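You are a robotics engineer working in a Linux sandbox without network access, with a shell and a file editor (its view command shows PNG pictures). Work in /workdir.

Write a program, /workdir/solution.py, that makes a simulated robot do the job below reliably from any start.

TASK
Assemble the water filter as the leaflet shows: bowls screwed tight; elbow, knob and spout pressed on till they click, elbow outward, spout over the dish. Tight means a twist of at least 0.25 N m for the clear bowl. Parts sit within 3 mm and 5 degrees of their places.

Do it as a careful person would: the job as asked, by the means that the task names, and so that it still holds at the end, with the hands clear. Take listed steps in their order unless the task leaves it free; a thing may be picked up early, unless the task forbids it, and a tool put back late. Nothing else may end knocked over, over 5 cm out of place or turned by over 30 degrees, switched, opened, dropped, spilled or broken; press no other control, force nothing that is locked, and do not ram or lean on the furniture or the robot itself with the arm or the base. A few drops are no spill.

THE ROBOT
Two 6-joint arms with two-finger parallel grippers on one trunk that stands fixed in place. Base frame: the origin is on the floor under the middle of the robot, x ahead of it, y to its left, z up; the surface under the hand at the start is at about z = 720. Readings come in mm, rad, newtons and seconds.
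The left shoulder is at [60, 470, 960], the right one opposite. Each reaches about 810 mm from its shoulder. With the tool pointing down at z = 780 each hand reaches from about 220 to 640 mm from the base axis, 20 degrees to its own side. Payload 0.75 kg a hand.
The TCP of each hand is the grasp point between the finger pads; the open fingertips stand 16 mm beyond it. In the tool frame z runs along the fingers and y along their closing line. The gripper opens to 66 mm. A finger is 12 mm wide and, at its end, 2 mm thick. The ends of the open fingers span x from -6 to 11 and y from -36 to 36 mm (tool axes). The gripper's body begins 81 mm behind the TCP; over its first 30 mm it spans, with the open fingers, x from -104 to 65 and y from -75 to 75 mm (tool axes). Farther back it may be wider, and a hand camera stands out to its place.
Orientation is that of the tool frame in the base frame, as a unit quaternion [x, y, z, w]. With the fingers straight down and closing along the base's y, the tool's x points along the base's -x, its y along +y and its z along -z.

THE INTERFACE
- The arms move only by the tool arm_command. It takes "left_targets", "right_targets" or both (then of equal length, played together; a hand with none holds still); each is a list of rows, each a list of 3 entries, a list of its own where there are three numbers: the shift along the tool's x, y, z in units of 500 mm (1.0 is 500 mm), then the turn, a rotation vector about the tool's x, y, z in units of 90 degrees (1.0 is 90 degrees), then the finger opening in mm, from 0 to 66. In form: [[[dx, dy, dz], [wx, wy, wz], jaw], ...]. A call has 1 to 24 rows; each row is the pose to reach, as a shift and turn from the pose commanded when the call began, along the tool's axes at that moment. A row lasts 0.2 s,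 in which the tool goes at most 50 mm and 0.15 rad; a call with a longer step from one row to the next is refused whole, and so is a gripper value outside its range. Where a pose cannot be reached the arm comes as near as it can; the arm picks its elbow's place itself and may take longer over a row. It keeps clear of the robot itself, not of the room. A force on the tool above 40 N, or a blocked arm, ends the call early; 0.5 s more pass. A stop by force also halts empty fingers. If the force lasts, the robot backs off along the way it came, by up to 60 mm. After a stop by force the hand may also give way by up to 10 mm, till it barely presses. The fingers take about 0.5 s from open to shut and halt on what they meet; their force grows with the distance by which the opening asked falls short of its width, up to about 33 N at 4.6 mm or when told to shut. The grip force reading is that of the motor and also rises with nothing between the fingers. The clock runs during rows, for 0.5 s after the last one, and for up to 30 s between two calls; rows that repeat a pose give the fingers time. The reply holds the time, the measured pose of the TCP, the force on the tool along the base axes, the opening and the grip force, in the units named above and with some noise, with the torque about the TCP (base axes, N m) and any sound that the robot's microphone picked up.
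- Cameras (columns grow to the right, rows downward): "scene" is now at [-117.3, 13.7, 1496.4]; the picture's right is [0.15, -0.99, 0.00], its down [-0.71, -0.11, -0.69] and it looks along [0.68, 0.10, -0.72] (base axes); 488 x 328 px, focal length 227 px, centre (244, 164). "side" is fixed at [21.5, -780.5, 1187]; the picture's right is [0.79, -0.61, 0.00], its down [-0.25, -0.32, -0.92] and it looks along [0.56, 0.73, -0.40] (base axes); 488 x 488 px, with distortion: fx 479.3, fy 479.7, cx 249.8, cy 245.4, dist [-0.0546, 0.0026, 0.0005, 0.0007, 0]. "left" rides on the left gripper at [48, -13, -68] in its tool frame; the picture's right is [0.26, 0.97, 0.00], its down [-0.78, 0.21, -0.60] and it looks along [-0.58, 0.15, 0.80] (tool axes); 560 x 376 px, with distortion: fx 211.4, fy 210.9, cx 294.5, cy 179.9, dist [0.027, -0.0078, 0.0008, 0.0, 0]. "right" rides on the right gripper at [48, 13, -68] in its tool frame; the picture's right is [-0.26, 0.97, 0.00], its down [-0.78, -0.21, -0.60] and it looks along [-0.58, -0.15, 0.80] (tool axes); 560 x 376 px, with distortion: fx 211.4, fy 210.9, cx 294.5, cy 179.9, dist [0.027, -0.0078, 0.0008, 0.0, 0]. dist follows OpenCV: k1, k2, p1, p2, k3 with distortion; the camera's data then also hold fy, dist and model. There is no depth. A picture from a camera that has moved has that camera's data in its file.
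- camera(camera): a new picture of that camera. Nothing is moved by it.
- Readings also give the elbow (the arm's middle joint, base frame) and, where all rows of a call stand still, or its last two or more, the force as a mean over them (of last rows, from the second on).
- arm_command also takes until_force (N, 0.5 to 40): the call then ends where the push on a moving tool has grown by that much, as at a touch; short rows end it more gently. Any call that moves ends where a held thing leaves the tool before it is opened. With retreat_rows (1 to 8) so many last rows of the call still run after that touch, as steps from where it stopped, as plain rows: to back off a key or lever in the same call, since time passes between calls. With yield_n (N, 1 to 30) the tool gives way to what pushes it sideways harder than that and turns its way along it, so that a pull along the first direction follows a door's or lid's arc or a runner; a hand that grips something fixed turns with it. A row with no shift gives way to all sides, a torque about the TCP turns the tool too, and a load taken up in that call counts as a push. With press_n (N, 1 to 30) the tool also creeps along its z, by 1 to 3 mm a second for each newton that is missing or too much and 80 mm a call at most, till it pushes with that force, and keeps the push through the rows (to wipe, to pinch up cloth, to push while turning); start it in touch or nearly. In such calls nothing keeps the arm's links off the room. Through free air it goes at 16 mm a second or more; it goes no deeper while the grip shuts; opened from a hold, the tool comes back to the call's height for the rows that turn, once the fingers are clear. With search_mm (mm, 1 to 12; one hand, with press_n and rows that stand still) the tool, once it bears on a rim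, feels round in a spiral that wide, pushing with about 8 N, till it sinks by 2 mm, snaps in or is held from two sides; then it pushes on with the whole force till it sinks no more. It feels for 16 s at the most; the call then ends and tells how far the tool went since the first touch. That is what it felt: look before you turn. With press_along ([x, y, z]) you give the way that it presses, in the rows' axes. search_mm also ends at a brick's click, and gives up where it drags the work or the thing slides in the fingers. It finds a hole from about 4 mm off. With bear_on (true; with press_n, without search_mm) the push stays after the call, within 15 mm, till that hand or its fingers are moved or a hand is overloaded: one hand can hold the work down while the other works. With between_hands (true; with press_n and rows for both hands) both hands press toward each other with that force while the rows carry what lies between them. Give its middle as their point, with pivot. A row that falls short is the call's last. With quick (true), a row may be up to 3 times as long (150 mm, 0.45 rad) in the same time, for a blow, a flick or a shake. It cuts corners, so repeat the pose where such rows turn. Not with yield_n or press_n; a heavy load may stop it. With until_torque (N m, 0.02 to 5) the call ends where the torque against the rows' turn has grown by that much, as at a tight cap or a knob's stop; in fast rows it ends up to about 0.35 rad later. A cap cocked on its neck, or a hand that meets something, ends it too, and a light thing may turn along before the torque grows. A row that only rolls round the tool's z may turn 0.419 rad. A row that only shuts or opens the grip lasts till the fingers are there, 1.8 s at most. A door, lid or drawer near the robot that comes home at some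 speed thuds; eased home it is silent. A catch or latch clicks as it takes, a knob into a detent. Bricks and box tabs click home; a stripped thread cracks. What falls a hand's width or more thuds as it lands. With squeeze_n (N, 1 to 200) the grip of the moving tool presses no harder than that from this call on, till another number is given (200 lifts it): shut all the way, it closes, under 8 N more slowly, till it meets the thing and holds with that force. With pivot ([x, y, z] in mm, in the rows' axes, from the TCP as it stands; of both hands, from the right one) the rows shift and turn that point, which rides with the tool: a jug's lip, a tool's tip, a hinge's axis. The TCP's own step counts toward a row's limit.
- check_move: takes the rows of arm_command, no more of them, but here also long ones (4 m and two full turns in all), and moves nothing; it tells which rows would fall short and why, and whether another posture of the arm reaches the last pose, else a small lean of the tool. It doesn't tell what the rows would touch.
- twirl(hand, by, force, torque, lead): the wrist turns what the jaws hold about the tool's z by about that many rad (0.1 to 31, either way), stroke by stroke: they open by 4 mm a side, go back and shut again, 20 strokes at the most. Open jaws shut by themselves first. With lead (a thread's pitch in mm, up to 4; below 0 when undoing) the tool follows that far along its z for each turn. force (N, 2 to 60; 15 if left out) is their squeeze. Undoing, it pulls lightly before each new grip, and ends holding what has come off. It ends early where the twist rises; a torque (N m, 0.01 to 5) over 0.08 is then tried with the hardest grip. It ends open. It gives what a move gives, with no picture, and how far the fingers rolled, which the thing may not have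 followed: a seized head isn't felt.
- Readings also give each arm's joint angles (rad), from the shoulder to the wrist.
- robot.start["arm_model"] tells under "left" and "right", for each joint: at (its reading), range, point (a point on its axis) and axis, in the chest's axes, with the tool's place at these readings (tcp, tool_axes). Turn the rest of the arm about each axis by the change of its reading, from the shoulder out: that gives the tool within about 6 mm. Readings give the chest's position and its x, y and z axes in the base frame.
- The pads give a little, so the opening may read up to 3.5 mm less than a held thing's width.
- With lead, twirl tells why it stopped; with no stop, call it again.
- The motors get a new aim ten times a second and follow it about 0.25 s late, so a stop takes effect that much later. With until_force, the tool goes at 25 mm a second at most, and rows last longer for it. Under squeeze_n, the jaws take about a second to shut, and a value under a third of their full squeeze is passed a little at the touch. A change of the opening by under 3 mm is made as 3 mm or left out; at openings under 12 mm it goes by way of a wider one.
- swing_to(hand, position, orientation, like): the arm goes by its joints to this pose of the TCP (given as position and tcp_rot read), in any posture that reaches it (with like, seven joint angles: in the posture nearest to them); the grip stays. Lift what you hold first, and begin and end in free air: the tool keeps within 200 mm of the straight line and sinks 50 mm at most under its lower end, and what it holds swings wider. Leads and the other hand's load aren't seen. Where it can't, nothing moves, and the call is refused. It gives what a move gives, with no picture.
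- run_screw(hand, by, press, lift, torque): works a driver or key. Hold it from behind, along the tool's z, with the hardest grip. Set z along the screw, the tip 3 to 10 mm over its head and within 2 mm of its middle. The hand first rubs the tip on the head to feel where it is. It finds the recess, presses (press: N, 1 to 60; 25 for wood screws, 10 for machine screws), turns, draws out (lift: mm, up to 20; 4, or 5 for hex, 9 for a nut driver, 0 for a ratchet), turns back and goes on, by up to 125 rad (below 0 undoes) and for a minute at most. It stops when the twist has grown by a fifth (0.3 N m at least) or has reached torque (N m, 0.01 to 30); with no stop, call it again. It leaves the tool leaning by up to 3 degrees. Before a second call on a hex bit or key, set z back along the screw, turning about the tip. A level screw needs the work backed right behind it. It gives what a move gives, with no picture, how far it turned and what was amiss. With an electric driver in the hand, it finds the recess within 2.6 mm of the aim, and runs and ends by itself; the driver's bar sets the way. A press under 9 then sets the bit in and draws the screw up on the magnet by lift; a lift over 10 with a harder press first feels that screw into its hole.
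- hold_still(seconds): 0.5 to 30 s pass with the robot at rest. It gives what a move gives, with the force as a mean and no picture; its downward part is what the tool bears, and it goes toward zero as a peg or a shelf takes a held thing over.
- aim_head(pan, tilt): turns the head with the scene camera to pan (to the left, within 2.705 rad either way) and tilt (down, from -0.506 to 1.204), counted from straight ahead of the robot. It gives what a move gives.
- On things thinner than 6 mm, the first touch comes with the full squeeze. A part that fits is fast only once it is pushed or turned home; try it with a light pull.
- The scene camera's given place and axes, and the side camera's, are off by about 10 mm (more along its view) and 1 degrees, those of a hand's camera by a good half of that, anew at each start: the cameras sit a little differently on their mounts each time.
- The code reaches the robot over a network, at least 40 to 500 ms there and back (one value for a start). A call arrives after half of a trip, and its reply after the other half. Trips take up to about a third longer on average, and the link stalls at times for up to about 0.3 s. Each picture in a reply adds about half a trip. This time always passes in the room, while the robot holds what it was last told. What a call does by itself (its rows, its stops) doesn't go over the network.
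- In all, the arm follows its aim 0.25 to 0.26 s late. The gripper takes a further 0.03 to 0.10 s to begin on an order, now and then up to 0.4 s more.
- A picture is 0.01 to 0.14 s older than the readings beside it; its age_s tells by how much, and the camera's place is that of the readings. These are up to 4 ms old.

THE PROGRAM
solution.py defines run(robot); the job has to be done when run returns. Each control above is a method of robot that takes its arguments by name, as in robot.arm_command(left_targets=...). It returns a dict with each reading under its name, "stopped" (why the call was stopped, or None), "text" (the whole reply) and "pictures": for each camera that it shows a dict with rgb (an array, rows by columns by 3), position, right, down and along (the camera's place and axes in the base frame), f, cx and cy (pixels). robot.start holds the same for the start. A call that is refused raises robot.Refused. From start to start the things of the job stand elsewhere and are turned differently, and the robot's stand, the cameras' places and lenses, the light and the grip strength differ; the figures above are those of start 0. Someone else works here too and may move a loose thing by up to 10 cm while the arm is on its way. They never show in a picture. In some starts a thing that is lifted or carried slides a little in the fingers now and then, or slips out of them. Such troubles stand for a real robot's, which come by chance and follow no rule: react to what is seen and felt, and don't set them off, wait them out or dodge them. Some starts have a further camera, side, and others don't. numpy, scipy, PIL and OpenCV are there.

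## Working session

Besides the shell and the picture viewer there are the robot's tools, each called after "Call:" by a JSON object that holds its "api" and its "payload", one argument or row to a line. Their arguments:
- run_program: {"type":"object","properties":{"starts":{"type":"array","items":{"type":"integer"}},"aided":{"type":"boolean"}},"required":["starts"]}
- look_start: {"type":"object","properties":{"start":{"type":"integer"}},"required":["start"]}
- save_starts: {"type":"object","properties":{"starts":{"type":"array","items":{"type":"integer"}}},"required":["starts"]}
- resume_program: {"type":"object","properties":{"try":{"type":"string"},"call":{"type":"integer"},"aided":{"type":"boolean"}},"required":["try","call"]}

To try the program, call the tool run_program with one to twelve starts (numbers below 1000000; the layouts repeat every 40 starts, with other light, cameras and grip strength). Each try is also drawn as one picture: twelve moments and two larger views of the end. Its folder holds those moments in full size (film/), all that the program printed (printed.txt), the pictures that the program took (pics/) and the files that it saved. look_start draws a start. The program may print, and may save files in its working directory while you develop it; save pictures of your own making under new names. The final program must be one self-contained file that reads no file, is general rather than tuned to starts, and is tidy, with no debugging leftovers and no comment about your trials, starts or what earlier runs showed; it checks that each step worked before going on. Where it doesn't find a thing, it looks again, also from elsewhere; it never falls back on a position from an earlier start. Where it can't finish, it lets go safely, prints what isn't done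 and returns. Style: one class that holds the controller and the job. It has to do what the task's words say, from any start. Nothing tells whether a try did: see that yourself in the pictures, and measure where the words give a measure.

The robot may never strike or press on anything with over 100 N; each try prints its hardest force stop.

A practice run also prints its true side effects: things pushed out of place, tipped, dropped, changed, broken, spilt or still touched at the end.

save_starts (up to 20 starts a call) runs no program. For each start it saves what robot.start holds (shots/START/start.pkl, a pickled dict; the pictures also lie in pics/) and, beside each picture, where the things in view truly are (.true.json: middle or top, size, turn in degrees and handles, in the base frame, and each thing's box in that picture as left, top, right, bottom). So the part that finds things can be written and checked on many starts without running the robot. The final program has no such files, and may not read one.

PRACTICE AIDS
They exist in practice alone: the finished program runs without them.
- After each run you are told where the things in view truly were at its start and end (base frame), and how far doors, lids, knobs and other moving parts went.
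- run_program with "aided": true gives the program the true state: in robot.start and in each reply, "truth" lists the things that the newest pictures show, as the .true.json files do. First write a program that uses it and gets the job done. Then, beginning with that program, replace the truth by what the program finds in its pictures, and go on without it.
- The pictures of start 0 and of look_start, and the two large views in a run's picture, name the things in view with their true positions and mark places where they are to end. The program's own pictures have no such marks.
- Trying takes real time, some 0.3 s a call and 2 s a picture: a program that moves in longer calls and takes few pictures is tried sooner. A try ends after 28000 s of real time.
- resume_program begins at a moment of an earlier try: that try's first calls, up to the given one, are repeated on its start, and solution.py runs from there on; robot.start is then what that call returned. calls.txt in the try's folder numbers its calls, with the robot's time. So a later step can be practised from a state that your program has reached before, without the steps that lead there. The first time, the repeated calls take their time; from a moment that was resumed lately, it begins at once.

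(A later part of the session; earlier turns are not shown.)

View /workdir/tmp/s.png

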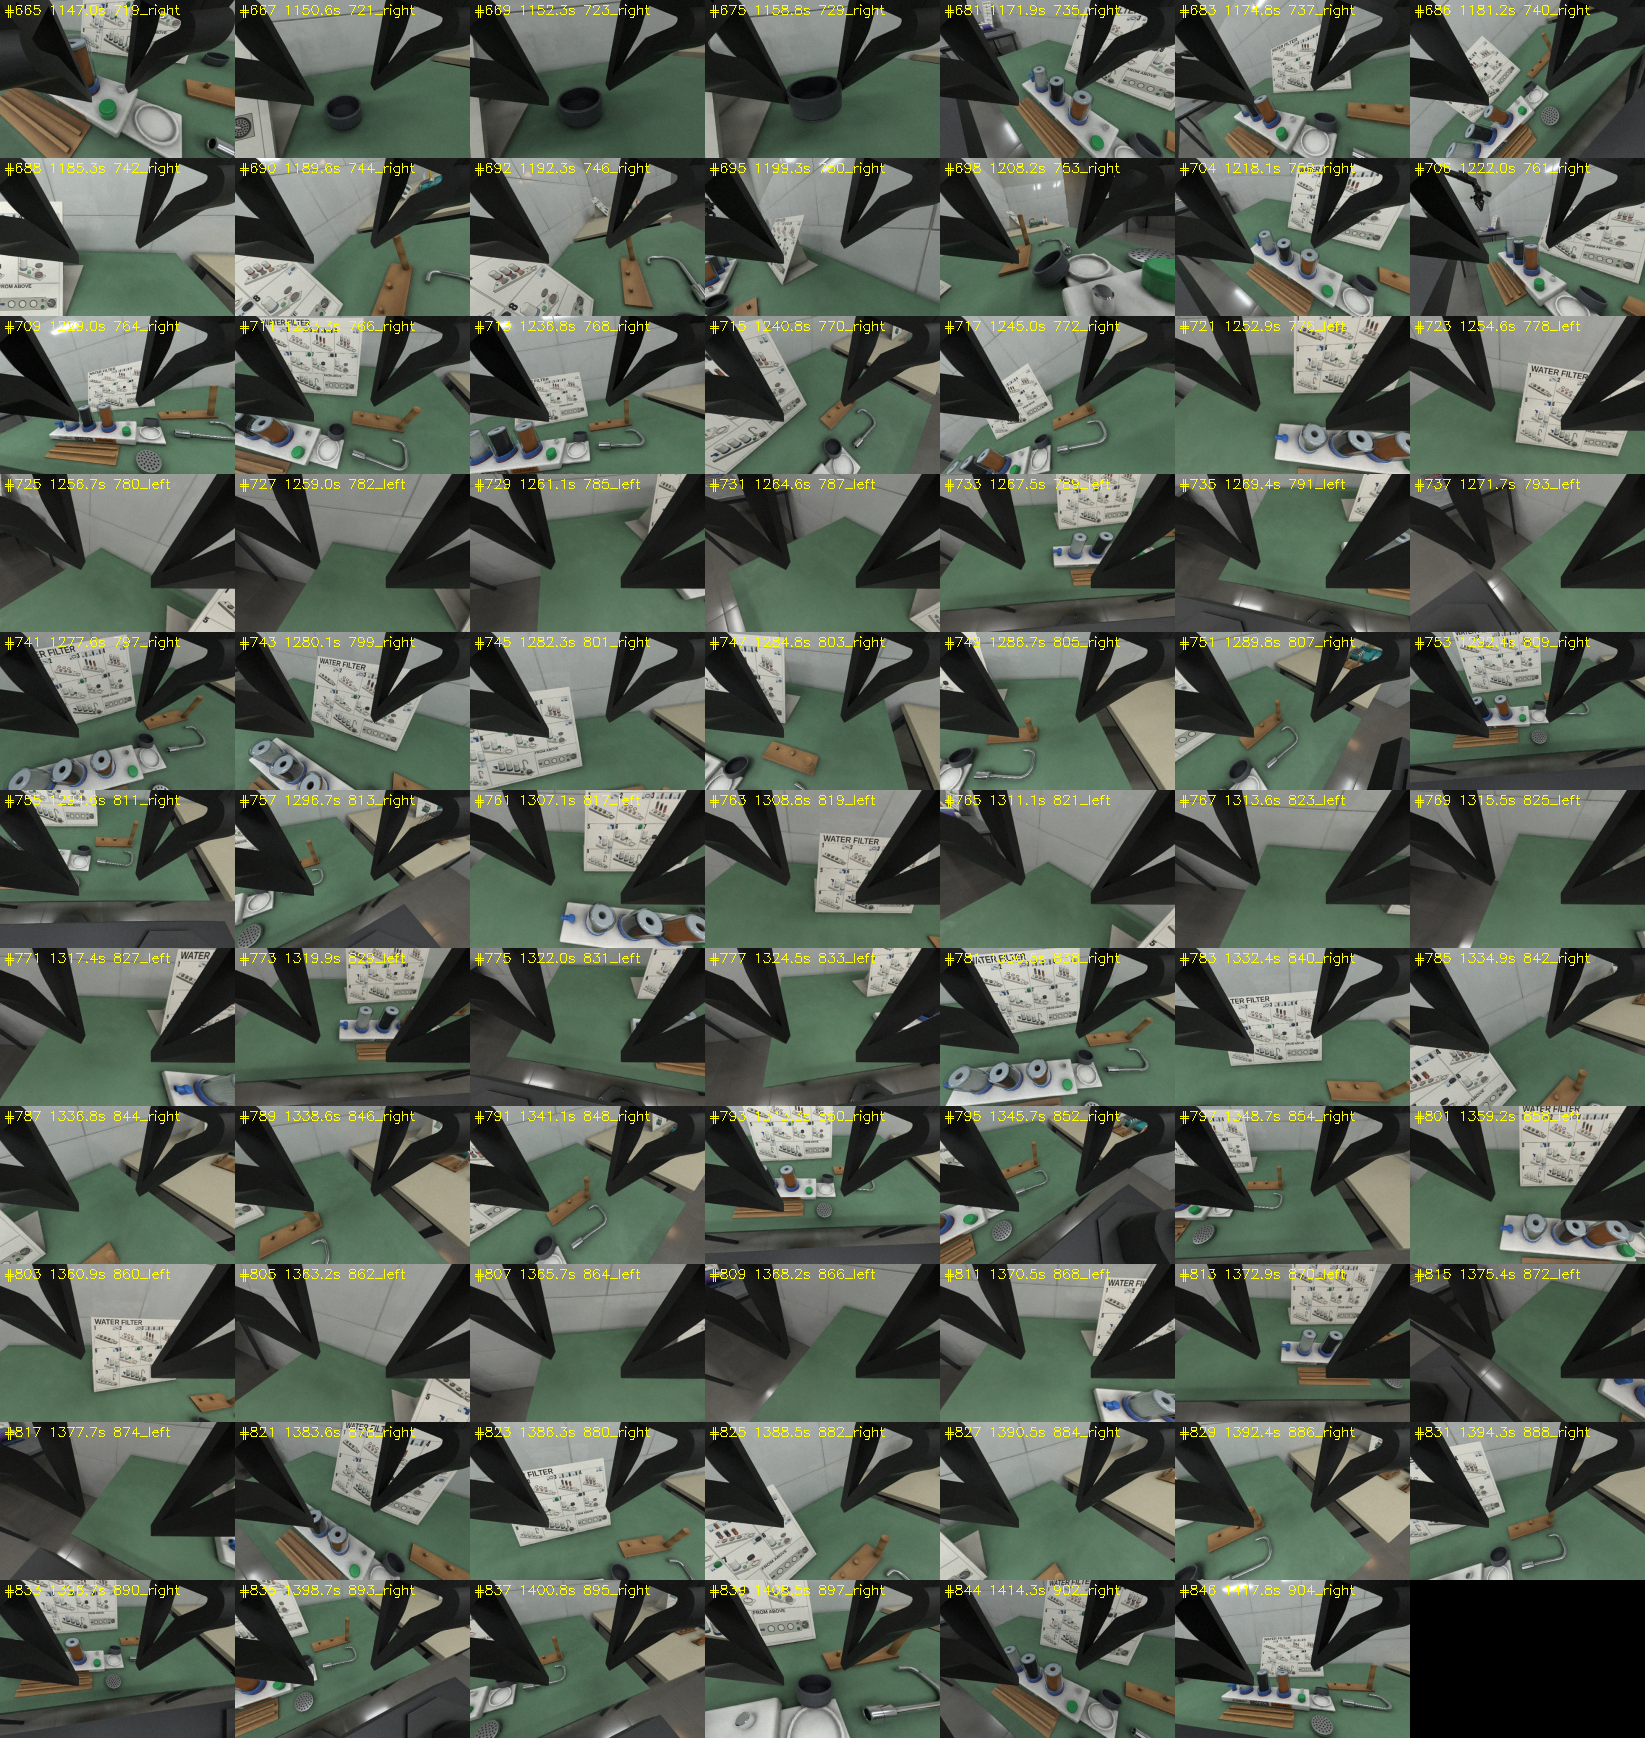

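```bash
cd /workdir && for s in 320 325 329; do cmp solution.py runs/075_start$s/solution.py && echo identical $s; done; rm -rf __pycache__; for d in runs/057_* runs/059_*; do [ -f $d/printed.txt ] && grep -H 'Stopped' $d/printed.txt | cut -c1-200; done
```

```text
identical 320
identical 325
identical 329
runs/057_start300/printed.txt:Stopped: no hand can bring the spout to its seat. Not fitted: spout.
runs/059_start315/printed.txt:Stopped: the knob is not where it was. Not fitted: knob, dish, grid, spout.
runs/059_start317/printed.txt:Stopped: the ceramic is not where it was. Not fitted: ceramic, bowl, bowl, bowl, elbow, knob, dish, grid, spout.
```

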